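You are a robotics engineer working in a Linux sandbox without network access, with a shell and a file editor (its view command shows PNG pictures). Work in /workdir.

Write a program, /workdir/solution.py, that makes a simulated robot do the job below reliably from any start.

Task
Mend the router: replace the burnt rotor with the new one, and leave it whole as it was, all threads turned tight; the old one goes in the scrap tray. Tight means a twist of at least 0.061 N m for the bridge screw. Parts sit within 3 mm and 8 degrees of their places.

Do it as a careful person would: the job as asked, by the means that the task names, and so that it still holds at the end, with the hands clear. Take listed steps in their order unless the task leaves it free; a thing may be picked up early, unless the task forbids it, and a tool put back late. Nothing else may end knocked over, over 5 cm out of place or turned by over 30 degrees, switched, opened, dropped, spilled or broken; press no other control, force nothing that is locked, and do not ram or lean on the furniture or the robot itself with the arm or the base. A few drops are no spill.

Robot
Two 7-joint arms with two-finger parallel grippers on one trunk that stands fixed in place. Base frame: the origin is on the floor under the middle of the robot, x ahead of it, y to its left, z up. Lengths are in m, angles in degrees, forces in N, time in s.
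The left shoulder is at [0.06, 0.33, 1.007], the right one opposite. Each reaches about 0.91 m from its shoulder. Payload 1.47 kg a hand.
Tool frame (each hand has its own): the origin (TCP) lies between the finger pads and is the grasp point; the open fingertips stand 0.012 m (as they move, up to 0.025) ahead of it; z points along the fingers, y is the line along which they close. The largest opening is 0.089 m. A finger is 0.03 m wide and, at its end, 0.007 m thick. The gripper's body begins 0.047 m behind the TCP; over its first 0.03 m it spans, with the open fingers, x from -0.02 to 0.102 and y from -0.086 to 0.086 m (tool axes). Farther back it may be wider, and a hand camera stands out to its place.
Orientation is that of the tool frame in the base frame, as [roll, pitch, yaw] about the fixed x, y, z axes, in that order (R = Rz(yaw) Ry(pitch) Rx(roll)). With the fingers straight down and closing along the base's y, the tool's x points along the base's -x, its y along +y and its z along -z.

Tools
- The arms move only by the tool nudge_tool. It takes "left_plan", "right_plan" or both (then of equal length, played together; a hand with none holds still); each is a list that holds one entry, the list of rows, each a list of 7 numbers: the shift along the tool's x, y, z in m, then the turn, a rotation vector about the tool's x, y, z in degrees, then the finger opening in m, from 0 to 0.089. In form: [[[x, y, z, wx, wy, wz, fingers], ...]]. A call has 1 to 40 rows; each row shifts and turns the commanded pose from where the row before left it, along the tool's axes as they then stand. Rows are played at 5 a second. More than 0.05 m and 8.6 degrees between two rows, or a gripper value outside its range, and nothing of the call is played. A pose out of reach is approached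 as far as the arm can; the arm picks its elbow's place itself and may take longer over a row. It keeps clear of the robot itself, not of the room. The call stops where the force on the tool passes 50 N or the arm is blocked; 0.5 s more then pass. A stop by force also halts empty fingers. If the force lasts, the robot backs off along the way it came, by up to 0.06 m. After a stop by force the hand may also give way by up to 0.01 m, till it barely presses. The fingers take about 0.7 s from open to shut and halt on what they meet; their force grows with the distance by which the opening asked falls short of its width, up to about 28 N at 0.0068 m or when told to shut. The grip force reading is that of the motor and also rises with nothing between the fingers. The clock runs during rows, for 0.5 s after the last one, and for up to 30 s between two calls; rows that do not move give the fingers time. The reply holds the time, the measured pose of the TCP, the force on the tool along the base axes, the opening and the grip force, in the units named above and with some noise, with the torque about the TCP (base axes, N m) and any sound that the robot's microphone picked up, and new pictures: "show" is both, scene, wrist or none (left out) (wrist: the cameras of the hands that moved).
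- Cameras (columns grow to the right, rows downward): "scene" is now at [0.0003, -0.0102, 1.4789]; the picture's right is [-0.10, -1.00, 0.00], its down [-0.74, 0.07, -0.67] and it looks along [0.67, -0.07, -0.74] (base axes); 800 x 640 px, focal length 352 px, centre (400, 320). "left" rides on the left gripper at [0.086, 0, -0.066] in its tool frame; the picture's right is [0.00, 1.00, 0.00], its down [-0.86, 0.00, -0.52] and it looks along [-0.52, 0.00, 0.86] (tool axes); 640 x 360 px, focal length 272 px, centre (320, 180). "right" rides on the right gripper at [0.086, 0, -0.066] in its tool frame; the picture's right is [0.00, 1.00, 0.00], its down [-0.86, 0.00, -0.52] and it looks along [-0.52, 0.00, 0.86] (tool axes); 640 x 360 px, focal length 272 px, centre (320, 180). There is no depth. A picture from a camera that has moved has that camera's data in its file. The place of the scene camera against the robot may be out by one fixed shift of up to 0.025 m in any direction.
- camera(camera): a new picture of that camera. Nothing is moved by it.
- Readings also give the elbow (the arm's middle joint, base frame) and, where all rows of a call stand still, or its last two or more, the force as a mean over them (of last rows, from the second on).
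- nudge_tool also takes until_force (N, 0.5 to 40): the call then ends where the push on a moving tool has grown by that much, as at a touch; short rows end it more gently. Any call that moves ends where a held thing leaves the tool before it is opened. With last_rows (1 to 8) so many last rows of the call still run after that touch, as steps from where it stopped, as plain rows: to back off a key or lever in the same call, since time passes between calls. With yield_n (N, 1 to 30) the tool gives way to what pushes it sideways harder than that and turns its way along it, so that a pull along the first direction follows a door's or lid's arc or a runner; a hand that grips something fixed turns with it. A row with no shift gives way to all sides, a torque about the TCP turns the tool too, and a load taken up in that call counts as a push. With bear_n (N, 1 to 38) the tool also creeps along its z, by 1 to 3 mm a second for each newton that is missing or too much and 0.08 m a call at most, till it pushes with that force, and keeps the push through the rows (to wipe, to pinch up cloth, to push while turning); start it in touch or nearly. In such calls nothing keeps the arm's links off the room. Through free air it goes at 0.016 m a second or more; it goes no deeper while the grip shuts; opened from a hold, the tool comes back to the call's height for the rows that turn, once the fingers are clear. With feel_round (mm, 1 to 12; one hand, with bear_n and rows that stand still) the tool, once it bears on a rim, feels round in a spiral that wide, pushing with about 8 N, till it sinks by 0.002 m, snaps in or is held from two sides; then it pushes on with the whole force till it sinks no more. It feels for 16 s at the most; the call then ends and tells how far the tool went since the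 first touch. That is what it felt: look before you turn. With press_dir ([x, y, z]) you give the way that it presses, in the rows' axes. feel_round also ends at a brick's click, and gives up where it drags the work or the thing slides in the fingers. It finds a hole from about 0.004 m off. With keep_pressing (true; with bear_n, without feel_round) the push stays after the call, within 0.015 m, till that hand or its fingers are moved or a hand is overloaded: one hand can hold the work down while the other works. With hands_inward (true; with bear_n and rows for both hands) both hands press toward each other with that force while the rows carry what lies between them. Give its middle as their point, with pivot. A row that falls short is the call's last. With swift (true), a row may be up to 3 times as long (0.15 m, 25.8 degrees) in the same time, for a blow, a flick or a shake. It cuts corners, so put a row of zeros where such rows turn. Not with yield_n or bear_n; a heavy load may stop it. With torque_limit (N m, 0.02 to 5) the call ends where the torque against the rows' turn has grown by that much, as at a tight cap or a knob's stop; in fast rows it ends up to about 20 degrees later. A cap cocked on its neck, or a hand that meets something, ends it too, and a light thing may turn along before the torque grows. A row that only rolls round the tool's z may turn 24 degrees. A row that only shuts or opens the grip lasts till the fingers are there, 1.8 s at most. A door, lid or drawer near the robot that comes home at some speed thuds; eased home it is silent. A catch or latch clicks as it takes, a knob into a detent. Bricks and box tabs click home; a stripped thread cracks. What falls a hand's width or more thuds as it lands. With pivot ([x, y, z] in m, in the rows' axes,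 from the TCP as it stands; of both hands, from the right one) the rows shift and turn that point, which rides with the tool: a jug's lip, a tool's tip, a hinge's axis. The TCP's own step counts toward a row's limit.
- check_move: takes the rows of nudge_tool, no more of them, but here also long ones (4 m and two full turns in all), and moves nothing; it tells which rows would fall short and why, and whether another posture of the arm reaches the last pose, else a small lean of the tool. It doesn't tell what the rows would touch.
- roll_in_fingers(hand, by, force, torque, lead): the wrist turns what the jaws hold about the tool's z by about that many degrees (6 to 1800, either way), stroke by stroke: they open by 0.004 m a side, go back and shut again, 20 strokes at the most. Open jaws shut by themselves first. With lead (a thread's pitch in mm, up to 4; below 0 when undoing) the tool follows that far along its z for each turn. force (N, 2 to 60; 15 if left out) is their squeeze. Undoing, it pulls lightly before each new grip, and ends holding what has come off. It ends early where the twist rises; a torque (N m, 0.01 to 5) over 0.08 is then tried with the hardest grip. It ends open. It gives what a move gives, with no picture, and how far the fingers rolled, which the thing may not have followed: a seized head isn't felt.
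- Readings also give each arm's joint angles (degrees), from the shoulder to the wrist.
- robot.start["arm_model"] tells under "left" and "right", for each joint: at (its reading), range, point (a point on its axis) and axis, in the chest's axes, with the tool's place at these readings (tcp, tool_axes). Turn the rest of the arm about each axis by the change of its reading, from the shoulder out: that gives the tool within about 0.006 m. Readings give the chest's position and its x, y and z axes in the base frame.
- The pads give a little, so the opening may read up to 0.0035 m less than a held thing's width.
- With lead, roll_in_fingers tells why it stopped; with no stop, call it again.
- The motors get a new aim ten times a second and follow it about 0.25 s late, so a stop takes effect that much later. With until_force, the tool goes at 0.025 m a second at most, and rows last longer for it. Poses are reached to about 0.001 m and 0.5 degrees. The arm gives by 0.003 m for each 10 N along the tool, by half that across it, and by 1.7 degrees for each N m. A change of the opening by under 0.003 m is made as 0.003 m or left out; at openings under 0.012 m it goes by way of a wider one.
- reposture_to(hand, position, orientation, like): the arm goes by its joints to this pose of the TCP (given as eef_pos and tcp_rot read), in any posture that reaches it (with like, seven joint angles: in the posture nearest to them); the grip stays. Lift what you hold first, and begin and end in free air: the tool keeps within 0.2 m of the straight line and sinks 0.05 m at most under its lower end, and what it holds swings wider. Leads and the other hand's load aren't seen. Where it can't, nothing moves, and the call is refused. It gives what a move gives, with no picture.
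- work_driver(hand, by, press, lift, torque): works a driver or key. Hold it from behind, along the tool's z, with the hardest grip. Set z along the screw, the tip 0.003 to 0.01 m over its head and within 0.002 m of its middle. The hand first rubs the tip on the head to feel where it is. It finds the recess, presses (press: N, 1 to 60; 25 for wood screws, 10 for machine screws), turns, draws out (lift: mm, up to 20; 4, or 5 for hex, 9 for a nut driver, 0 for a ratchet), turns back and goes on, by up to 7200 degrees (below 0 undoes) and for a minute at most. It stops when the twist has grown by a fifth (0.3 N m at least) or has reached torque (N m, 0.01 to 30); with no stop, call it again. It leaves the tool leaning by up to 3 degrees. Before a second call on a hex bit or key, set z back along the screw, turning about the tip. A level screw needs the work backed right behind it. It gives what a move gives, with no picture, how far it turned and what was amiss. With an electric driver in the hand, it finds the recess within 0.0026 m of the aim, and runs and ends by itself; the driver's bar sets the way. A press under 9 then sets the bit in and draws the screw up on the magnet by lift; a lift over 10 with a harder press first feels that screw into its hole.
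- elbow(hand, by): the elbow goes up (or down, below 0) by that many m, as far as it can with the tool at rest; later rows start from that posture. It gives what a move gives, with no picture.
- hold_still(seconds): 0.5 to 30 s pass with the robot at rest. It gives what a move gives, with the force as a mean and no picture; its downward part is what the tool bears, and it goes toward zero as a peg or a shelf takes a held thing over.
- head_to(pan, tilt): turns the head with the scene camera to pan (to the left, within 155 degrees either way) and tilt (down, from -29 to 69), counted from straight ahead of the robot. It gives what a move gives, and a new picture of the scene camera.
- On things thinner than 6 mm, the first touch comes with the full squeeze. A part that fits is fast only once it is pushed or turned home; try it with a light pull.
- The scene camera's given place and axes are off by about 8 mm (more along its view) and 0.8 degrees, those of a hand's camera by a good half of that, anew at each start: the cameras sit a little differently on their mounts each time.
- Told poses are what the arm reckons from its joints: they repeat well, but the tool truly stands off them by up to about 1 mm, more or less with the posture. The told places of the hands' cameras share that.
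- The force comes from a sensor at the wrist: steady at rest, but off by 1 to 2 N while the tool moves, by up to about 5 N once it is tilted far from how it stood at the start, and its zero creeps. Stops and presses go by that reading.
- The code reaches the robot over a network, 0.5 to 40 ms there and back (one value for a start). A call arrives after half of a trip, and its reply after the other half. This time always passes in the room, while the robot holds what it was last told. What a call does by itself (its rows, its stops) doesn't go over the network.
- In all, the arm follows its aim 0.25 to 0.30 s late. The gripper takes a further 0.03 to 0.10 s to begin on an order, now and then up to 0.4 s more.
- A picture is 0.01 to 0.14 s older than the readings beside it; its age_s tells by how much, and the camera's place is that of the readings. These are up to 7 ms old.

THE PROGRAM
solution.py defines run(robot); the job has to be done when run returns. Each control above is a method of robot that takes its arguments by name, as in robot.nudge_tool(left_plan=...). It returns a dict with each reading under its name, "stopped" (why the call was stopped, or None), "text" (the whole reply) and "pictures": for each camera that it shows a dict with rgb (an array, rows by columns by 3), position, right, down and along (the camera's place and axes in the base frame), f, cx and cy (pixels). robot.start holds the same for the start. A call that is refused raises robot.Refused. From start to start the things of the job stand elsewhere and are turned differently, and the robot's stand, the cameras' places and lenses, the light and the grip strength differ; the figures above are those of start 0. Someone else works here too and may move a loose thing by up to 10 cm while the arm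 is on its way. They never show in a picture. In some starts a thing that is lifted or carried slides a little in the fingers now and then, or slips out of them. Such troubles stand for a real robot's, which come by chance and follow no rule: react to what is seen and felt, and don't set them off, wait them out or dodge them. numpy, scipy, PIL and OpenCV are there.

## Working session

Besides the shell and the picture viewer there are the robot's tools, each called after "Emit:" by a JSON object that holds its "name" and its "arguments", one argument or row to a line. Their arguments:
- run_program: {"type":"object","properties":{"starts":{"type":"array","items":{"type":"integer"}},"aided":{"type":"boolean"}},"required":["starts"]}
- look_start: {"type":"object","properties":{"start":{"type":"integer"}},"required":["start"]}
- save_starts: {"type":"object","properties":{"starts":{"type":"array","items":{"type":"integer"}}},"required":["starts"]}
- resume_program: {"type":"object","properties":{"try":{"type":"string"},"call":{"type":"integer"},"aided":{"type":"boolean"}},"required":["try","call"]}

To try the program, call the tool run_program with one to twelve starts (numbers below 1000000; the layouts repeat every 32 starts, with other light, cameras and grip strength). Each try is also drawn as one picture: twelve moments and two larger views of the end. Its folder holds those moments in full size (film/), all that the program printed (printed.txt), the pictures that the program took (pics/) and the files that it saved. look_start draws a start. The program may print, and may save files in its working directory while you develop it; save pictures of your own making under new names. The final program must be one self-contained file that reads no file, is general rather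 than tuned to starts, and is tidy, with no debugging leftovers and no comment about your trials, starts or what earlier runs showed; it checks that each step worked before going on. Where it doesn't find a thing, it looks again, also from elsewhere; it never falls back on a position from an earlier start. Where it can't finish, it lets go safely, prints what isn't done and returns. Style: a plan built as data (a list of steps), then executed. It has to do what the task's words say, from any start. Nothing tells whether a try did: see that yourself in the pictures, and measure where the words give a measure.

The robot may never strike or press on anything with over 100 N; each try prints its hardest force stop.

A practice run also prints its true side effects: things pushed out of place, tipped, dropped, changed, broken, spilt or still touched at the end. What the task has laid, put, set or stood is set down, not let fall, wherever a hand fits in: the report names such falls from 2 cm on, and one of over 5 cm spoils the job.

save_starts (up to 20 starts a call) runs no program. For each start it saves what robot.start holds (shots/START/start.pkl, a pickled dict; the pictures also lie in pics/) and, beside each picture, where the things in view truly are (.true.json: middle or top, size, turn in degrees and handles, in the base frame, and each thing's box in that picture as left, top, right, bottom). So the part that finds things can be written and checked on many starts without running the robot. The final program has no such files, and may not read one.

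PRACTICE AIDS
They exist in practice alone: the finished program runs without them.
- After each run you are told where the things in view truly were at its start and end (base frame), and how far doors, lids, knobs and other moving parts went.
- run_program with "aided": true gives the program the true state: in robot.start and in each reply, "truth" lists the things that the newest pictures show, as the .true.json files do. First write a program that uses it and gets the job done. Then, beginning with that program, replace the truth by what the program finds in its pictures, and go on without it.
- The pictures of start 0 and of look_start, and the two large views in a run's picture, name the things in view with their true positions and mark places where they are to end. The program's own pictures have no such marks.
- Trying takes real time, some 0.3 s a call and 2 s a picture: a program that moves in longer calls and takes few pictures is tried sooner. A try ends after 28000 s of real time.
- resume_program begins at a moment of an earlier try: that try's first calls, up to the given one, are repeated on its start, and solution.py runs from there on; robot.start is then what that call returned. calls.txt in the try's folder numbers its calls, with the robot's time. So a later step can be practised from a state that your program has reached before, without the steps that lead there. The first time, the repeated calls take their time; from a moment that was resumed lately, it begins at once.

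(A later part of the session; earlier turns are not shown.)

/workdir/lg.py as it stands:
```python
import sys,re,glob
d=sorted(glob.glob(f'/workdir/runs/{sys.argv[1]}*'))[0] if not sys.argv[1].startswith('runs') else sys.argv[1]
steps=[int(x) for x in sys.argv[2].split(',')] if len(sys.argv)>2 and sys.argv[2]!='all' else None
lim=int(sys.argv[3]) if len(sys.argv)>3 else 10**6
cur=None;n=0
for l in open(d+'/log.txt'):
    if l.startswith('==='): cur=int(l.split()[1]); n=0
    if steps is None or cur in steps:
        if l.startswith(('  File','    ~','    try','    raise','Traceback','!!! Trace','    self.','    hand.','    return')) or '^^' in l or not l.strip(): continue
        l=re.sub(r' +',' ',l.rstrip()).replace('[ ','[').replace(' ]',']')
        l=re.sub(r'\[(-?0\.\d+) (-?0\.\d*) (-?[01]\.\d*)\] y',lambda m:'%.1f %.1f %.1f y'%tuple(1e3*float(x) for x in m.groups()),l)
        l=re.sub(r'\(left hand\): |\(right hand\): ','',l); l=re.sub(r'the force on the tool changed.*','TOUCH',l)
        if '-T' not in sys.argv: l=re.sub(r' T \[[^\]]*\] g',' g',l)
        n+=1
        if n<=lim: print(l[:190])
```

View /workdir/runs/036_start47/film.png

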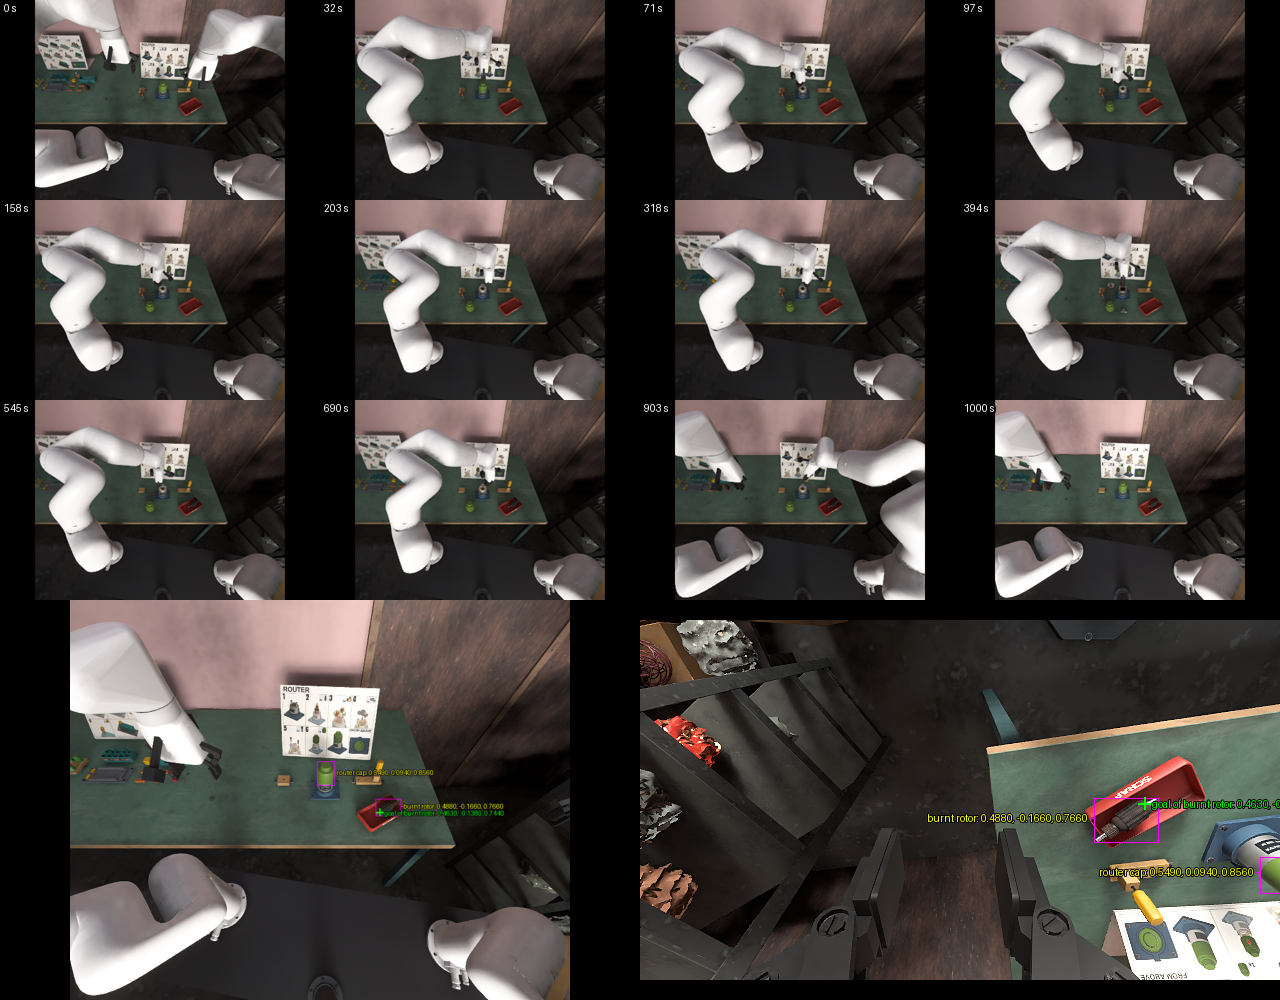

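```bash
cd /workdir && python lg.py 036_start47 1,2,3,4,7,8,9,10,11,12,13,14,15,16,17,18 | cut -c1-170 | head -190
```

```text
=== 1 pull the cap off (call 13, t 21)
 14 32.4 travel.move l n27 548.4 93.4 972.6 y99 l0 e [0.1 -0.1 0.1] F [0. 0. -0.2] g 0.084
 15 33.8 grasp.move l n4 548.3 93.4 888.5 y99 l0 e [-0. -0.1 -0.4] F [-0.3 0.1 -0.1] g 0.084
 16 36.3 grasp.feel l n10 548.6 93.1 858.6 y99 l0 e [0.3 -0.4 -0.3] F [-0.1 0. -0.1] g 0.084
 17 37.9 grasp.fingers l n4 548.6 93.0 859.0 y99 l0 e [0.3 -0.5 0.1] F [-0.3 0.1 -0.1] g 0.066
 18 39.6 take_out.feel l n6 547.7 93.6 871.2 y99 l0 e [-0.6 0.1 0.3] F [-0.1 -0.1 -1.] g 0.066 pop
 T router cap [(0.548, 0.095, 0.868, -81.0, 0)]
 19 42.0 take_out.move l n9 548.7 93.6 919.0 y99 l0 e [0.4 0.1 0.1] F [-0.1 0. -0.9] g 0.066
 T router cap [(0.549, 0.095, 0.916, -81.0, 0)]
 20 43.4 travel.move l n4 548.2 93.7 950.2 y99 l0 e [-0.1 0.2 -0.1] F [-0.2 0.1 -0.9] g 0.066
 T router cap [(0.548, 0.095, 0.947, -81.0, 0)]
 T brush ring [(0.549, 0.094, 0.835, -81.0, 0)]
 T bearing bridge [(0.549, 0.094, 0.858, -81.0, 0)]
 T bridge screw [(0.552, 0.071, 0.854, -81.0, 0)]
 T burnt rotor [(0.549, 0.094, 0.81, -81.0, 0)]
 picture p01_007.pkl
 HELD cap was [-0.55 0.05 10.13 | -0.00 179.90 0.16] change [-0.26 -0.00 0.11 | -0.00 0.18 -0.00]
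=== 2 set the cap down (call 21, t 43)
 22 45.9 travel.move l n8 404.1 168.5 949.7 y99 l-0 e [-0.3 -0.5 -0.6] F [0.1 -0.1 -0.7] g 0.066
 T router cap [(0.404, 0.169, 0.947, -81.0, 0)]
 T bridge screw [(0.545, 0.117, 0.854, -81.0, 0)]
 picture p02_008.pkl
 HELD cap was [-0.55 0.05 10.13 | -0.00 179.90 0.16] change [-0.57 -0.00 0.21 | 0.00 0.21 -0.00]
 24 47.5 set_down.move l n5 403.9 169.2 792.8 y99 l-0 e [-0.5 0.2 -0.2] F [-0.1 -0.1 -0.9] g 0.066
 T router cap [(0.404, 0.17, 0.79, -81.0, 0)]
 25 50.8 set_down.feel l n22 404.6 168.8 780.8 y99 l-0 e [0.2 -0.2 9.8] F [-0.3 0.1 -0.1] g 0.066 14 TOUCH
 T router cap [(0.405, 0.17, 0.778, -81.0, 0)]
 26 52.3 set_down.fingers l n4 404.6 168.8 780.8 y99 l-0 e [0.2 -0.2 0.] F [-0.2 -0.1 -0.1] g 0.0836
 27 53.9 set_down.move l n5 404.2 169.0 831.1 y99 l-0 e [-0.2 0. 0.3] F [-0.2 0.1 -0.3] g 0.0836
 picture p02_009.pkl
=== 3 find the first screw (call 28, t 54)
 29 56.3 travel.move l n9 543.3 125.9 949.7 y99 l0 e [0.1 -0.2 -0.6] F [-0.1 -0.1 -0.1] g 0.0164
 30 57.7 reach_screw.move l n4 543.8 126.0 904.5 y99 l0 e [0.6 -0.1 0.3] F [-0.1 -0.1 -0.3] g 0.0164
 31 58.6 feel_screw.move l n2 543.0 126.6 894.4 y99 l0 e [-0.2 0.5 0.2] F [-0.1 -0.3 -0.3] g 0.0132
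 32 63.5 feel_screw.feel l n28 542.9 125.7 885.2 y99 l0 e [-0.3 -0.4 5.] F [-0.1 -0.2 0.3] g 0.0132 22 TOUCH
 33 65.1 feel_screw.move l n5 548.7 125.9 885.2 y69 l0 e [0.4 0.4 -0.5] F [-0.4 0. -0.4] g 0.0132
 34 66.6 feel_screw.fingers l n4 548.4 125.9 885.4 y69 l0 e [0.1 0.4 -0.3] F [-1.4 0.3 0.4] g 0.0072
 35 68.2 feel_screw.fingers l n4 548.4 126.0 885.4 y69 l0 e [0.1 0.5 -0.3] F [-0.1 0. -0.2] g 0.0124
 36 70.5 feel_screw.move l n9 538.5 123.5 885.6 y129 l0 e [0. -0.5 -0.1] F [0. -0.1 -0.2] g 0.0124
 37 72.1 feel_screw.fingers l n4 538.7 123.7 885.9 y129 l0 e [0.2 -0.3 0.2] F [1. 0.6 0.5] g 0.0072
 38 73.7 feel_screw.fingers l n4 538.7 123.7 885.9 y129 l0 e [0.2 -0.3 0.2] F [-0.2 -0.1 -0.5] g 0.0124
 39 76.0 feel_screw.move l n9 548.5 125.6 885.5 y69 l0 e [0.2 0.1 -0.2] F [0. 0. -0.2] g 0.0124
 40 77.6 feel_screw.fingers l n4 548.1 125.5 885.6 y69 l0 e [-0.2 -0. -0.1] F [-1.6 0.4 0.2] g 0.0072
 41 79.3 feel_screw.fingers l n4 548.1 125.5 885.5 y69 l0 e [-0.2 -0. -0.2] F [0. -0.1 -0.2] g 0.0124
 42 81.7 feel_screw.move l n9 538.4 123.8 885.5 y129 l0 e [-0.1 -0.2 -0.2] F [0. 0.2 -0.3] g 0.0124
 43 83.2 feel_screw.fingers l n4 538.8 124.0 885.8 y129 l0 e [0.3 0. 0.1] F [1.6 1. 0.3] g 0.0072
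 44 84.8 feel_screw.fingers l n4 538.8 124.0 885.8 y129 l0 e [0.3 0. 0.1] F [-0.2 0.1 -0.4] g 0.0124
=== 4 undo the first screw (call 44, t 85)
 45 87.1 twirl.move l n9 548.7 125.5 885.3 y69 l0 e [0.4 -0.4 -0.4] F [-0.2 -0.1 -0.4] g 0.0124
 46 97.3 undo_screw.twirl l n40 548.5 125.9 885.2 y69 l0 e [0.2 0. -0.5] F [-0.1 -0.1 -0.5] g 0.0124
 47 107.5 undo_screw.twirl l n40 548.7 126.0 885.3 y69 l0 e [0.4 0.1 -0.4] F [-0.3 -0.1 -0.3] g 0.0128
 48 117.7 undo_screw.twirl l n40 548.3 125.8 885.5 y69 l0 e [-0. -0.1 -0.2] F [-0.4 0.2 -0.3] g 0.0128
 49 128.0 undo_screw.twirl l n40 548.3 125.7 885.2 y69 l0 e [-0. -0.2 -0.5] F [-0.3 0.2 -0.3] g 0.0128
 50 138.2 undo_screw.twirl l n40 548.6 125.5 885.7 y69 l0 e [0.3 -0.4 0.] F [-0.4 0.3 -0.4] g 0.0128
 51 148.1 undo_screw.twirl l n40 548.3 126.0 885.6 y69 l0 e [-0. 0.1 -0.1] F [-0.2 0.3 -0.3] g 0.0128
 52 158.3 undo_screw.twirl l n40 548.4 125.9 885.3 y69 l0 e [0.1 0. -0.4] F [-0.4 0.2 -0.2] g 0.0128
 53 168.0 undo_screw.twirl l n40 548.8 125.9 885.7 y69 l0 e [0.5 0. 0.] F [-0.3 0.2 -0.3] g 0.0128
 54 178.2 undo_screw.twirl l n40 548.6 126.1 885.2 y69 l0 e [0.3 0.2 -0.5] F [-0.4 0.5 0.] g 0.0128
 55 188.3 undo_screw.twirl l n40 548.4 125.8 885.6 y69 l0 e [0.1 -0.1 -0.1] F [-0.4 0.5 0.1] g 0.0128
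 56 189.9 thread_holds.fingers l n4 548.4 125.9 885.5 y69 l0 e [0.1 0. -0.2] F [-0.4 0. -0.2] g 0.008
 57 191.2 thread_holds.feel l n4 548.5 126.0 890.1 y69 l0 e [0.2 0.1 0.4] F [-0.5 0.2 -0.2] g 0.008
 58 192.8 thread_holds.move l n5 548.7 125.9 885.4 y69 l0 e [0.4 0. -0.3] F [-0.5 0.6 0.] g 0.008
 59 194.6 thread_holds.fingers l n4 548.7 125.9 885.4 y69 l0 e [0.4 0. -0.3] F [-0.2 0.5 -0.1] g 0.0128
=== 7 lift the bridge off (call 89, t 334)
 90 336.9 travel.move l n9 548.3 93.8 949.2 y99 l0 e [0. -0. 0.1] F [-0.3 0.5 0.5] g 0.0416
 91 338.0 grasp.move l n3 548.7 93.7 906.8 y99 l0 e [0.4 -0.1 0.1] F [-0.3 0.3 0.5] g 0.042
 92 340.6 grasp.feel l n10 548.5 93.9 876.7 y99 l0 e [0.2 0.1 0.] F [-0.4 0.3 0.5] g 0.0416
 93 342.3 grasp.fingers l n4 548.6 93.8 877.1 y99 l0 e [0.3 -0. 0.4] F [-0.5 0.4 0.5] g 0.0236
 94 344.1 take_out.feel l n6 548.5 93.8 889.1 y99 l0 e [0.2 -0. 0.4] F [-0.5 0.4 -0.3] g 0.0236
 95 345.4 take_out.move l n4 548.6 93.4 903.0 y99 l0 e [0.3 -0.4 0.3] F [-0.5 0.5 -0.2] g 0.0236
 96 346.8 travel.move l n4 548.6 94.3 938.8 y99 l0 e [0.3 0.5 0.1] F [-0.5 0.6 -0.2] g 0.0236
 T bearing bridge [(0.549, 0.094, 0.92, -81.0, 0)]
 T bridge screw [(0.545, 0.117, 0.916, 162.0, 0), (0.553, 0.071, 0.916, 163.0, 0)]
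 picture p07_010.pkl
 HELD bridge was [-0.09 0.00 16.40 | -0.00 180.00 0.00] change [0.70 -0.00 -0.75 | 0.00 0.48 0.00]
=== 8 set the bridge down (call 97, t 347)
 98 349.3 travel.move l n8 388.7 61.8 938.9 y99 l-0 e [0.4 0. 0.2] F [-0.3 0.8 -0.2] g 0.0236
 T bearing bridge [(0.389, 0.062, 0.92, -81.0, 0)]
 T bridge screw [(0.386, 0.085, 0.916, 162.0, 0), (0.393, 0.039, 0.916, 163.0, 0)]
 picture p08_011.pkl
 HELD bridge was [-0.09 0.00 16.40 | -0.00 180.00 0.00] change [0.33 0.00 -0.12 | -0.00 0.86 -0.00]
 100 350.9 set_down.move l n5 387.9 61.3 782.3 y99 l-0 e [-0.4 -0.5 0.2] F [-0.5 0.7 -0.1] g 0.0236
 T bearing bridge [(0.388, 0.061, 0.763, -81.0, 0)]
 T bridge screw [(0.384, 0.085, 0.76, 161.0, 0), (0.391, 0.039, 0.76, 163.0, 0)]
 101 354.4 set_down.feel l n22 388.8 61.3 770.2 y99 l-0 e [0.5 -0.5 10.1] F [-0.1 0.6 0.5] g 0.0236 15 TOUCH
 T bearing bridge [(0.389, 0.062, 0.751, -81.0, 0)]
 T bridge screw [(0.385, 0.085, 0.75, 161.0, 0), (0.392, 0.039, 0.75, 163.0, 0)]
 102 356.0 set_down.fingers l n4 388.8 61.3 770.2 y99 l-0 e [0.5 -0.5 0.] F [-0.4 0.6 0.4] g 0.0416
 103 357.5 set_down.move l n5 388.1 62.2 819.9 y99 l-0 e [-0.2 0.4 -0.3] F [-0.5 0.8 0.2] g 0.0416
 picture p08_012.pkl
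=== 9 lift the brush ring off (call 104, t 358)
 105 360.4 travel.move l n11 548.6 93.8 948.0 y99 l0 e [0.3 -0. -0.7] F [-0.4 0.7 0.3] g 0.0736
 106 361.5 grasp.move l n3 548.3 94.2 884.1 y99 l0 e [0. 0.4 -0.1] F [-0.5 0.6 0.4] g 0.0736
 107 364.1 grasp.feel l n10 548.5 94.1 853.4 y99 l0 e [0.2 0.3 -0.8] F [-0.5 0.6 0.3] g 0.0736
 108 366.0 grasp.fingers l n4 548.4 94.1 853.6 y99 l0 e [0.1 0.3 -0.6] F [-0.3 0.5 0.4] g 0.056
 109 367.8 take_out.feel l n6 548.8 93.7 866.1 y99 l0 e [0.5 -0.1 -0.1] F [-1.1 0.5 -0.3] g 0.056
 110 369.4 take_out.move l n5 548.9 94.0 889.8 y99 l0 e [0.6 0.2 -0.4] F [-0.5 0.7 -0.2] g 0.056
 111 370.9 travel.move l n5 548.9 93.9 939.3 y99 l0 e [0.6 0.1 0.1] F [-0.6 0.6 -0.3] g 0.056
 T brush ring [(0.549, 0.094, 0.92, -81.0, 0)]
 picture p09_013.pkl
 HELD brush ring was [0.24 0.00 13.90 | -0.00 180.00 0.00] change [0.33 0.00 -1.40 | 0.00 0.66 0.00]
=== 10 set the brush ring down (call 112, t 371)
 113 373.2 travel.move l n7 640.7 214.2 938.7 y99 l-0 e [0.4 0.1 -0.5] F [-0.6 0.6 -0.4] g 0.056
 T brush ring [(0.641, 0.214, 0.92, -81.0, 0)]
 picture p10_014.pkl
 HELD brush ring was [0.24 0.00 13.90 | -0.00 180.00 0.00] change [0.02 -0.00 -1.00 | 0.00 0.74 0.00]
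 115 374.9 set_down.move l n5 640.2 214.1 781.2 y99 l-0 e [-0.1 0. -0.4] F [-0.7 0.7 -0.4] g 0.056
 T brush ring [(0.64, 0.214, 0.762, -81.0, 0)]
 116 378.3 set_down.feel l n22 640.5 213.8 769.7 y99 l-0 e [0.2 -0.3 10.1] F [-0.5 0.4 0.6] g 0.056 15 TOUCH
 T brush ring [(0.641, 0.214, 0.751, -81.0, 0)]
 117 379.9 set_down.fingers l n4 640.5 213.8 769.7 y99 l-0 e [0.2 -0.3 0.] F [-0.6 0.5 0.4] g 0.074
 118 381.4 set_down.move l n5 640.6 213.8 820.2 y99 l-0 e [0.3 -0.3 0.5] F [-0.5 0.5 0.3] g 0.074
 picture p10_015.pkl
=== 11 draw the burnt rotor out (call 119, t 381)
 120 384.1 travel.move l n10 548.1 94.2 948.6 y99 l0 e [-0.2 0.4 -0.1] F [-0.6 0.6 0.3] g 0.0408
 121 385.2 grasp.move l n3 548.7 94.1 887.3 y99 l0 e [0.4 0.3 -0.4] F [-0.7 0.6 0.5] g 0.0408
 122 387.8 grasp.feel l n10 548.9 93.5 857.6 y99 l0 e [0.6 -0.3 -0.1] F [-0.6 0.5 0.5] g 0.0408
 123 389.5 grasp.fingers l n4 549.0 93.5 857.8 y99 l0 e [0.7 -0.3 0.1] F [-0.4 0.6 0.7] g 0.0228
 124 391.3 take_out.feel l n6 548.4 93.8 868.6 y99 l0 e [0.1 -0. -1.1] F [-0.6 0.6 -3.4] g 0.0228
 125 394.4 take_out.move l n13 548.8 93.9 940.0 y99 l0 e [0.5 0.1 0.3] F [-0.7 0.8 -3.1] g 0.0228
 126 396.0 travel.move l n5 548.5 93.8 1010.4 y99 l0 e [0.2 -0. 0.] F [-0.8 0.7 -3.3] g 0.0228
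 T burnt rotor [(0.549, 0.094, 0.963, -81.0, 0)]
 picture p11_016.pkl
 HELD burnt rotor was [-0.42 0.00 17.10 | 0.00 -179.90 -0.00] change [-1.36 0.00 1.31 | -0.00 0.01 -0.00]
=== 12 lay the burnt rotor in the tray (call 127, t 396)
 128 403.7 travel.move l n35 427.2 -95.8 1010.5 y310 l0 e [0.5 -0. 0.1] F [-0.4 0.7 -3.] g 0.0228
 T burnt rotor [(0.427, -0.096, 0.963, 130.0, 0)]
 picture p12_017.pkl
 130 405.3 scrap.move l n5 427.6 -96.3 887.0 y310 l0 e [0.9 -0.5 0.] F [-0.5 0.8 -3.1] g 0.0228
 T burnt rotor [(0.428, -0.096, 0.839, 130.0, 0)]
 131 413.6 scrap.feel l n40 427.2 -96.2 852.0 y310 l0 e [0.5 -0.4 5.] F [-0.1 0.4 -2.] g 0.0228 38 TOUCH
 T burnt rotor [(0.427, -0.096, 0.804, 130.0, 0)]
 132 417.1 _run_code.scrap l n36 451.1 -125.0 847.9 y310 l0 e [-33.3 39.4 66.5] F [-0.5 0.7 -3.2] g 0.0228 15 TOUCH
 T burnt rotor [(0.446, -0.119, 0.802, 130.0, 19)]
 133 418.5 scrap.fingers l n4 452.0 -125.6 848.8 y310 l1 e [0.9 -0.6 0.9] F [-0.4 0.6 0.5] g 0.0304
 T burnt rotor [(0.488, -0.166, 0.766, 113.0, 82)]
 134 420.2 scrap.move l n6 451.7 -125.3 928.8 y310 l1 e [0.6 -0.3 0.9] F [-0.5 0.6 0.4] g 0.0304
 picture p12_018.pkl
=== 13 pick up the new rotor (call 135, t 420)
 136 428.5 travel.move l n38 480.2 244.9 942.6 y99 l0 e [0.7 -0. 0.2] F [-0.4 0.7 0.2] g 0.0444
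 picture p13_019.pkl
 find new rotor ('[479.71 245.26 739.70 | 0.00 0.00 0.28]', 'support 0.53') 0.2s
 138 430.2 pick_up.move l n4 480.5 244.9 898.0 y99 l0 e [0.8 -0.4 0.3] F [-0.4 0.8 0.3] g 0.0444
 picture p13_020.pkl
 find new rotor ('[479.52 245.10 739.70 | 0.00 0.00 0.45]', 'support 0.56') 0.1s
 140 431.5 pick_up.move l n3 480.5 244.9 898.1 y99 l0 e [1. -0.2 0.4] F [-0.3 0.7 0.3] g 0.0444
 141 432.5 grasp.move l n2 480.3 245.7 878.6 y99 l0 e [0.8 0.6 0.9] F [-0.4 0.7 0.4] g 0.0444
 142 435.1 grasp.feel l n10 480.4 244.5 848.3 y99 l0 e [0.9 -0.6 0.6] F [-0.4 0.7 0.5] g 0.0444
 143 436.6 grasp.fingers l n4 480.4 244.5 848.3 y99 l0 e [0.9 -0.6 0.6] F [-0.3 0.7 0.6] g 0.0228
 T new rotor [(0.48, 0.246, 0.8, 160.0, 1)]
 144 438.2 pick_up.move l n5 480.6 245.0 868.5 y99 l0 e [1.1 -0.1 0.8] F [-0.4 0.6 -3.2] g 0.0228
 T new rotor [(0.48, 0.246, 0.82, 160.0, 1)]
=== 14 put the new rotor in (call 144, t 438)
 145 440.9 travel.move l n11 549.5 93.4 1011.2 y99 l-0 e [1.1 0.3 0.8] F [-0.4 0.8 -3.1] g 0.0228
 T new rotor [(0.549, 0.094, 0.963, 160.0, 0)]
 picture p14_021.pkl
 HELD new rotor was [-0.77 0.00 17.60 | -0.00 179.90 0.00] change [-0.89 -0.00 0.89 | 0.00 -0.10 0.00]
 147 442.6 lower_in.move l n5 548.6 93.7 943.9 y99 l-0 e [0.2 0.6 0.6] F [-0.5 0.7 -3.2] g 0.0228
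 T new rotor [(0.549, 0.094, 0.896, 160.0, 0)]
 148 443.5 lower_in.move l n2 548.9 93.6 939.5 y99 l-0 e [0.5 0.5 1.2] F [-0.4 0.8 -3.] g 0.0228
 T new rotor [(0.549, 0.094, 0.891, 160.0, 1)]
 149 452.1 lower_in.feel l n40 549.0 93.1 898.5 y99 l-0 e [0.6 -0. 45.2] F [-0.4 1. -3.2] g 0.0228
 T new rotor [(0.549, 0.094, 0.85, 160.0, 1)]
 150 460.6 lower_in.feel l n40 548.9 93.4 859.2 y99 l-0 e [0.5 0.3 5.9] F [-0.6 0.8 -3.1] g 0.0228
 T new rotor [(0.549, 0.094, 0.811, 160.0, 0)]
 151 461.9 lower_in.feel l n5 549.1 92.7 858.3 y99 l-0 e [0.7 -0.4 5.] F [-0.5 0.5 -2.4] g 0.0228 3 TOUCH
 T new rotor [(0.549, 0.094, 0.81, 160.0, 0)]
 152 463.4 lower_in.fingers l n4 549.1 92.8 858.2 y99 l-0 e [0.7 -0.3 -0.1] F [-0.5 0.8 0.5] g 0.0404
 T new rotor [(0.549, 0.094, 0.81, 160.0, 1)]
 153 465.0 lower_in.move l n5 549.4 92.8 908.2 y99 l-0 e [1. -0.3 -0.1] F [-0.5 0.8 0.3] g 0.0404
 picture p14_022.pkl
=== 15 pick up the brush ring (call 154, t 465)
 155 467.2 travel.move l n8 641.4 214.0 949.0 y99 l0 e [0.9 0.4 0.3] F [-0.6 0.8 0.3] g 0.0772
 picture p15_023.pkl
 find brush ring ('[640.77 213.08 739.70 | 0.00 0.00 98.27]', 'support 0.69') 0.5s
 157 469.5 pick_up.move l n6 641.6 213.6 820.3 y99 l0 e [0.8 0.5 0.1] F [-0.4 0.6 0.4] g 0.0772
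 picture p15_024.pkl
 find brush ring ('[640.95 212.87 739.70 | 0.00 0.00 98.83]', 'support 0.68') 0.2s
 159 471.0 pick_up.move l n3 642.1 212.3 820.2 y99 l0 e [1.1 -0.6 0.] F [-0.5 0.9 0.3] g 0.0772
 160 471.9 grasp.move l n2 641.3 213.1 799.9 y99 l0 e [0.3 0.2 -0.3] F [-0.6 0.8 0.5] g 0.0772
 161 474.5 grasp.feel l n10 641.7 212.4 770.4 y99 l0 e [0.7 -0.5 0.2] F [-0.3 0.9 0.7] g 0.0772
 162 476.3 grasp.fingers l n4 641.8 212.4 770.6 y99 l0 e [0.8 -0.5 0.4] F [-0.4 0.9 0.6] g 0.056
 T brush ring [(0.642, 0.214, 0.751, -81.0, 0)]
 163 477.8 pick_up.move l n5 641.6 212.7 790.0 y99 l0 e [0.6 -0.2 -0.2] F [-0.6 1.1 0.] g 0.056
 T brush ring [(0.642, 0.214, 0.771, -81.0, 0)]
=== 16 put the brush ring on (call 163, t 478)
 164 480.4 travel.move l n10 549.2 92.9 939.4 y99 l-0 e [0.8 -0.4 0.2] F [-0.8 0.7 0.] g 0.056
 T brush ring [(0.549, 0.094, 0.92, -81.0, 0)]
 picture p16_025.pkl
 HELD brush ring was [-0.62 0.00 14.90 | -0.00 179.90 0.00] change [0.55 -0.00 -1.01 | -0.00 1.00 0.00]
```

```bash
cd /workdir && python lg.py 036_start54 9 | tail -6; python lg.py 036_start45 11 | tail -5; for s in 42 47 51 52; do python lg.py 036_start$s 26,27 | grep -v 'picture\|HELD' | cut -c1-140 | tail -12; done; python lg.py 036_start47 19 | cut -c1-140 | head -24
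```

```text
 106 361.9 grasp.move l n3 548.6 -56.4 884.2 y99 l0 e [0. -0.1 0.2] F [-0.3 -0.5 -0.2] g 0.0736
 107 364.4 grasp.feel l n10 548.4 -56.3 853.7 y99 l0 e [-0.2 -0. -0.2] F [-0.5 -0.4 0.3] g 0.0736
 108 366.2 grasp.fingers l n4 548.6 -56.3 854.1 y99 l0 e [0. -0. 0.1] F [-0.5 -0.5 0.4] g 0.0559
 109 368.0 take_out.feel l n6 548.8 -56.4 866.0 y99 l0 e [0.2 -0.1 0.] F [-0.1 -0.7 -0.5] g 0.0559
 110 369.6 take_out.move l n5 548.6 -56.4 890.7 y99 l0 e [0. -0.1 0.8] F [-0.2 -0.5 -0.2] g 0.0259 5 the held thing left the tool; the comman
<run_path>.Dropped: stopped in row 5 the held thing left the tool; the commanded pose is now the measured one
 122 385.1 grasp.feel l n10 649.4 -6.1 857.6 y99 l0 e [-0.1 -0.3 -0.2] F [-1. 0.1 0.6] g 0.0408
 123 386.9 grasp.fingers l n4 649.4 -6.0 858.5 y99 l0 e [-0.1 -0.2 0.7] F [-1.2 0.1 0.5] g 0.0228
 124 388.6 take_out.feel l n6 649.0 -5.6 866.7 y99 l0 e [-0.5 0.2 -3.1] F [-0.6 0. -7.] g 0.0228
 125 390.7 take_out.move l n13 649.9 -5.9 913.8 y99 l0 e [0.4 -0.1 -26.1] F [-0.8 0.3 0.4] g 0.0 8 the held thing left the tool; the comman
<run_path>.Dropped: stopped in row 8 the held thing left the tool; the commanded pose is now the measured one
 T router cap [(0.548, 0.044, 0.86, -81.0, 0)]
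 318 972.8 lower_in.feel l n10 548.6 44.6 859.4 y99 l-0 e [-0.5 -0.2 6.5] F [1.1 0. 0.5] g 0.066 10 TOUCH
 T router cap [(0.548, 0.044, 0.857, -81.0, 0)]
 319 974.3 lower_in.fingers l n4 548.0 44.7 858.9 y99 l-0 e [-1.1 -0.1 -0.5] F [0.2 0. -0.8] g 0.0837
 320 975.9 lower_in.move l n5 547.9 45.3 908.9 y99 l-0 e [-1.2 0.5 -0.5] F [0.1 0.2 -0.9] g 0.0837
=== 27 press the cap home (call 321, t 976)
 322 976.9 press_cap.move l n2 548.0 45.5 936.1 y99 l0 e [-1.1 0.6 -0.2] F [0.2 0.1 -0.8] g 0.0837
 323 978.8 press_cap.fingers l n4 548.0 45.5 935.9 y99 l0 e [-1.1 0.6 -0.4] F [0.1 0. -0.7] g 0.0
 324 986.5 press_cap.feel l n35 548.7 44.8 918.5 y99 l0 e [-0.4 -0.1 17.2] F [0.4 0.3 -0.1] g 0.0 snap 35 TOUCH
 T router cap [(0.549, 0.044, 0.856, -81.0, 0)]
 325 987.5 press_cap.move l n2 548.0 44.9 956.2 y99 l0 e [-1.1 0. -0.1] F [-0.1 -0.1 -0.8] g 0.0
 326 989.6 press_cap.fingers l n4 547.9 45.0 955.8 y99 l0 e [-1.2 0.1 -0.5] F [0. 0.1 -0.9] g 0.0887
 T router cap [(0.549, 0.094, 0.86, -81.0, 0)]
 326 976.8 lower_in.feel l n10 549.0 93.2 858.7 y99 l0 e [0.7 -0.4 6.5] F [-1.2 0.3 1.6] g 0.066 10 TOUCH
 T router cap [(0.549, 0.094, 0.857, -81.0, 0)]
 327 978.5 lower_in.fingers l n4 549.0 93.2 858.7 y99 l0 e [0.7 -0.4 0.] F [-0.6 0.2 0.8] g 0.0836
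 328 980.1 lower_in.move l n5 549.6 93.5 908.3 y99 l0 e [1.3 -0.1 -0.4] F [-0.6 0.2 0.9] g 0.0836
=== 27 press the cap home (call 329, t 980)
 330 981.1 press_cap.move l n2 549.3 94.0 936.0 y99 l0 e [1. 0.2 -0.3] F [-0.7 -0.1 0.9] g 0.0836
 331 983.1 press_cap.fingers l n4 549.3 94.0 936.0 y99 l0 e [1. 0.2 -0.3] F [-0.6 -0.1 0.9] g 0.0
 332 990.6 press_cap.feel l n35 550.0 94.0 918.7 y99 l0 e [1.7 0.2 17.4] F [-0.4 0.5 1.6] g 0.0 snap 35 TOUCH
 T router cap [(0.549, 0.094, 0.856, -81.0, 0)]
 333 991.5 press_cap.move l n2 549.4 93.7 956.7 y99 l0 e [1.1 -0.1 0.4] F [-0.4 0.1 0.9] g 0.0
 334 993.5 press_cap.fingers l n4 549.0 94.1 955.9 y99 l0 e [0.7 0.3 -0.4] F [-0.6 0.2 0.9] g 0.0888
 307 971.6 lower_in.feel l n23 648.2 45.3 860.7 y99 l0 e [-0.4 -0. 9.6] F [0.7 -1.6 1.3] g 0.066 15 TOUCH
 T router cap [(0.648, 0.044, 0.861, -81.0, 0)]
 308 974.4 lower_in.feel l n10 648.6 45.4 857.2 y99 l0 e [-0. 0.1 6.1] F [0.9 -2. 1.8] g 0.066 10 TOUCH
 T router cap [(0.649, 0.044, 0.857, -81.0, 0)]
 309 975.9 lower_in.fingers l n4 647.7 46.6 856.7 y99 l0 e [-0.9 1.3 -0.5] F [0.4 -0.5 0.6] g 0.0842 snap
 310 977.5 lower_in.move l n5 647.7 46.4 907.1 y99 l0 e [-0.9 1.1 -0.1] F [0.7 -0.8 0.8] g 0.0842
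=== 27 press the cap home (call 311, t 978)
 312 978.6 press_cap.move l n2 648.2 44.3 936.2 y99 l0 e [-0.6 0.1 0.] F [0.6 -0.6 0.7] g 0.0842
 313 980.6 press_cap.fingers l n4 648.1 44.3 936.0 y99 l0 e [-0.7 0.1 -0.2] F [0.6 -0.6 0.7] g 0.0
 314 988.1 press_cap.feel l n35 648.2 44.5 919.2 y99 l0 e [-0.6 0.3 18.] F [-10.6 4.9 24.5] g 0.0
 315 989.3 press_cap.move l n3 647.7 44.2 957.0 y99 l0 e [-1.1 0. 0.8] F [0.7 -0.7 0.8] g 0.0
 316 991.3 press_cap.fingers l n4 647.7 44.3 956.1 y99 l0 e [-1.1 0.1 -0.1] F [0.6 -0.6 1.] g 0.0888
 T router cap [(0.548, -0.006, 0.874, -82.0, 0)]
 350 970.2 lower_in.feel l n23 548.6 -8.2 859.6 y99 l0 e [-0. -0.9 6.] F [-0.3 0. 0.8] g 0.0661 20 TOUCH
 T router cap [(0.549, -0.006, 0.857, -82.0, 0)]
 351 971.8 lower_in.fingers l n4 548.6 -8.2 859.7 y99 l0 e [-0. -0.9 0.1] F [-0.4 0. 0.4] g 0.0837
 352 973.3 lower_in.move l n5 548.5 -8.7 910.0 y99 l0 e [-0.1 -1.4 0.4] F [-0.8 0.1 0.2] g 0.0837
=== 27 press the cap home (call 353, t 973)
 354 974.3 press_cap.move l n2 548.3 -6.8 936.5 y99 l0 e [-0.1 -0.7 0.2] F [-0.4 0.5 0.1] g 0.0837
 355 976.2 press_cap.fingers l n4 548.3 -6.8 936.5 y99 l0 e [-0.1 -0.7 0.2] F [-0.4 0.4 0.3] g 0.0
 356 984.0 press_cap.feel l n35 548.7 -7.4 918.5 y99 l0 e [0.3 -1.3 17.2] F [-0.6 0.8 0.6] g 0.0 snap 35 TOUCH
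 T router cap [(0.549, -0.006, 0.856, -82.0, 0)]
 357 985.1 press_cap.move l n2 548.7 -7.2 955.9 y99 l0 e [0.3 -1.1 -0.4] F [-0.6 0.3 0.2] g 0.0
 358 987.0 press_cap.fingers l n4 548.6 -7.2 955.7 y99 l0 e [0.2 -1.1 -0.6] F [-0.5 0.1 0.3] g 0.0888
=== 19 run the first screw in (call 208, t 539)
 209 540.6 reach_screw.move l n4 543.7 126.0 903.7 y99 l0 e [0.5 -0.4 0.5] F [-0.7 0.6 0.6] g 0.0164
 210 544.5 run_screw_in.feel l n16 544.2 125.7 887.0 y99 l0 e [1. -0.7 -0.2] F [-0.6 1. 0.1] g 0.0164
 211 546.1 run_screw_in.fingers l n4 544.0 125.9 887.7 y99 l0 e [0.8 -0.5 0.5] F [-0.6 0.9 0.4] g 0.0084
 T bearing bridge [(0.548, 0.095, 0.858, -81.0, 0)]
 T bridge screw [(0.545, 0.116, 0.862, 155.0, 13), (0.552, 0.071, 0.859, 154.0, 0)]
 212 547.6 run_screw_in.fingers l n4 544.0 125.9 887.7 y99 l0 e [0.8 -0.5 0.5] F [-0.7 0.9 0.4] g 0.0132
 T bridge screw [(0.545, 0.116, 0.862, 154.0, 13), (0.552, 0.071, 0.859, 154.0, 0)]
 213 549.2 twirl.move l n5 539.5 124.7 886.6 y129 l0 e [1.1 0.4 0.1] F [-0.9 0.8 0.3] g 0.0132
 214 559.5 run_screw_in.twirl l n40 539.5 124.4 886.4 y129 l0 e [1.1 0.1 -0.1] F [-0.4 0.9 0.3] g 0.0128
 T new rotor [(0.549, 0.094, 0.81, 160.0, 0)]
 T bearing bridge [(0.548, 0.094, 0.858, -81.0, 0)]
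 T bridge screw [(0.545, 0.117, 0.859, -83.0, 0), (0.552, 0.071, 0.859, 154.0, 0)]
 215 569.7 run_screw_in.twirl l n40 539.5 123.9 886.4 y129 l0 e [1.1 -0.4 -0.1] F [-0.5 0.9 0.] g 0.0128
 T bridge screw [(0.545, 0.117, 0.858, 38.0, 0), (0.552, 0.071, 0.859, 154.0, 0)]
 216 571.2 thread_holds.fingers l n4 539.2 123.8 886.9 y129 l0 e [0.8 -0.5 0.4] F [-1.9 0.3 0.1] g 0.008
 217 572.5 thread_holds.feel l n4 539.1 123.8 886.9 y129 l0 e [0.7 -0.5 -3.6] F [-1.2 0.4 0.2] g 0.008 4 TOUCH
 T bridge screw [(0.545, 0.117, 0.858, 39.0, 0), (0.552, 0.071, 0.859, 154.0, 0)]
 218 573.5 thread_holds.move l n2 539.1 123.8 886.9 y129 l0 e [0.7 -0.5 0.4] F [-0.9 0.6 0.3] g 0.008
 219 575.0 thread_holds.fingers l n4 539.1 123.8 886.9 y129 l0 e [0.7 -0.5 0.4] F [-0.4 0.6 0.4] g 0.0128
 220 576.0 twirl.move l n2 539.1 123.8 886.9 y129 l0 e [0.7 -0.5 0.4] F [-0.4 0.7 0.3] g 0.0128
 221 586.5 run_screw_in.twirl l n40 539.3 124.3 886.3 y129 l0 e [0.9 -0. -0.2] F [-0.6 0.5 0.3] g 0.0128
 T bridge screw [(0.545, 0.117, 0.858, 159.0, 0), (0.552, 0.071, 0.859, 154.0, 0)]
 222 596.1 run_screw_in.twirl l n40 539.4 124.7 886.5 y129 l0 e [1. 0.4 0.] F [-0.5 0.8 0.] g 0.0128
```

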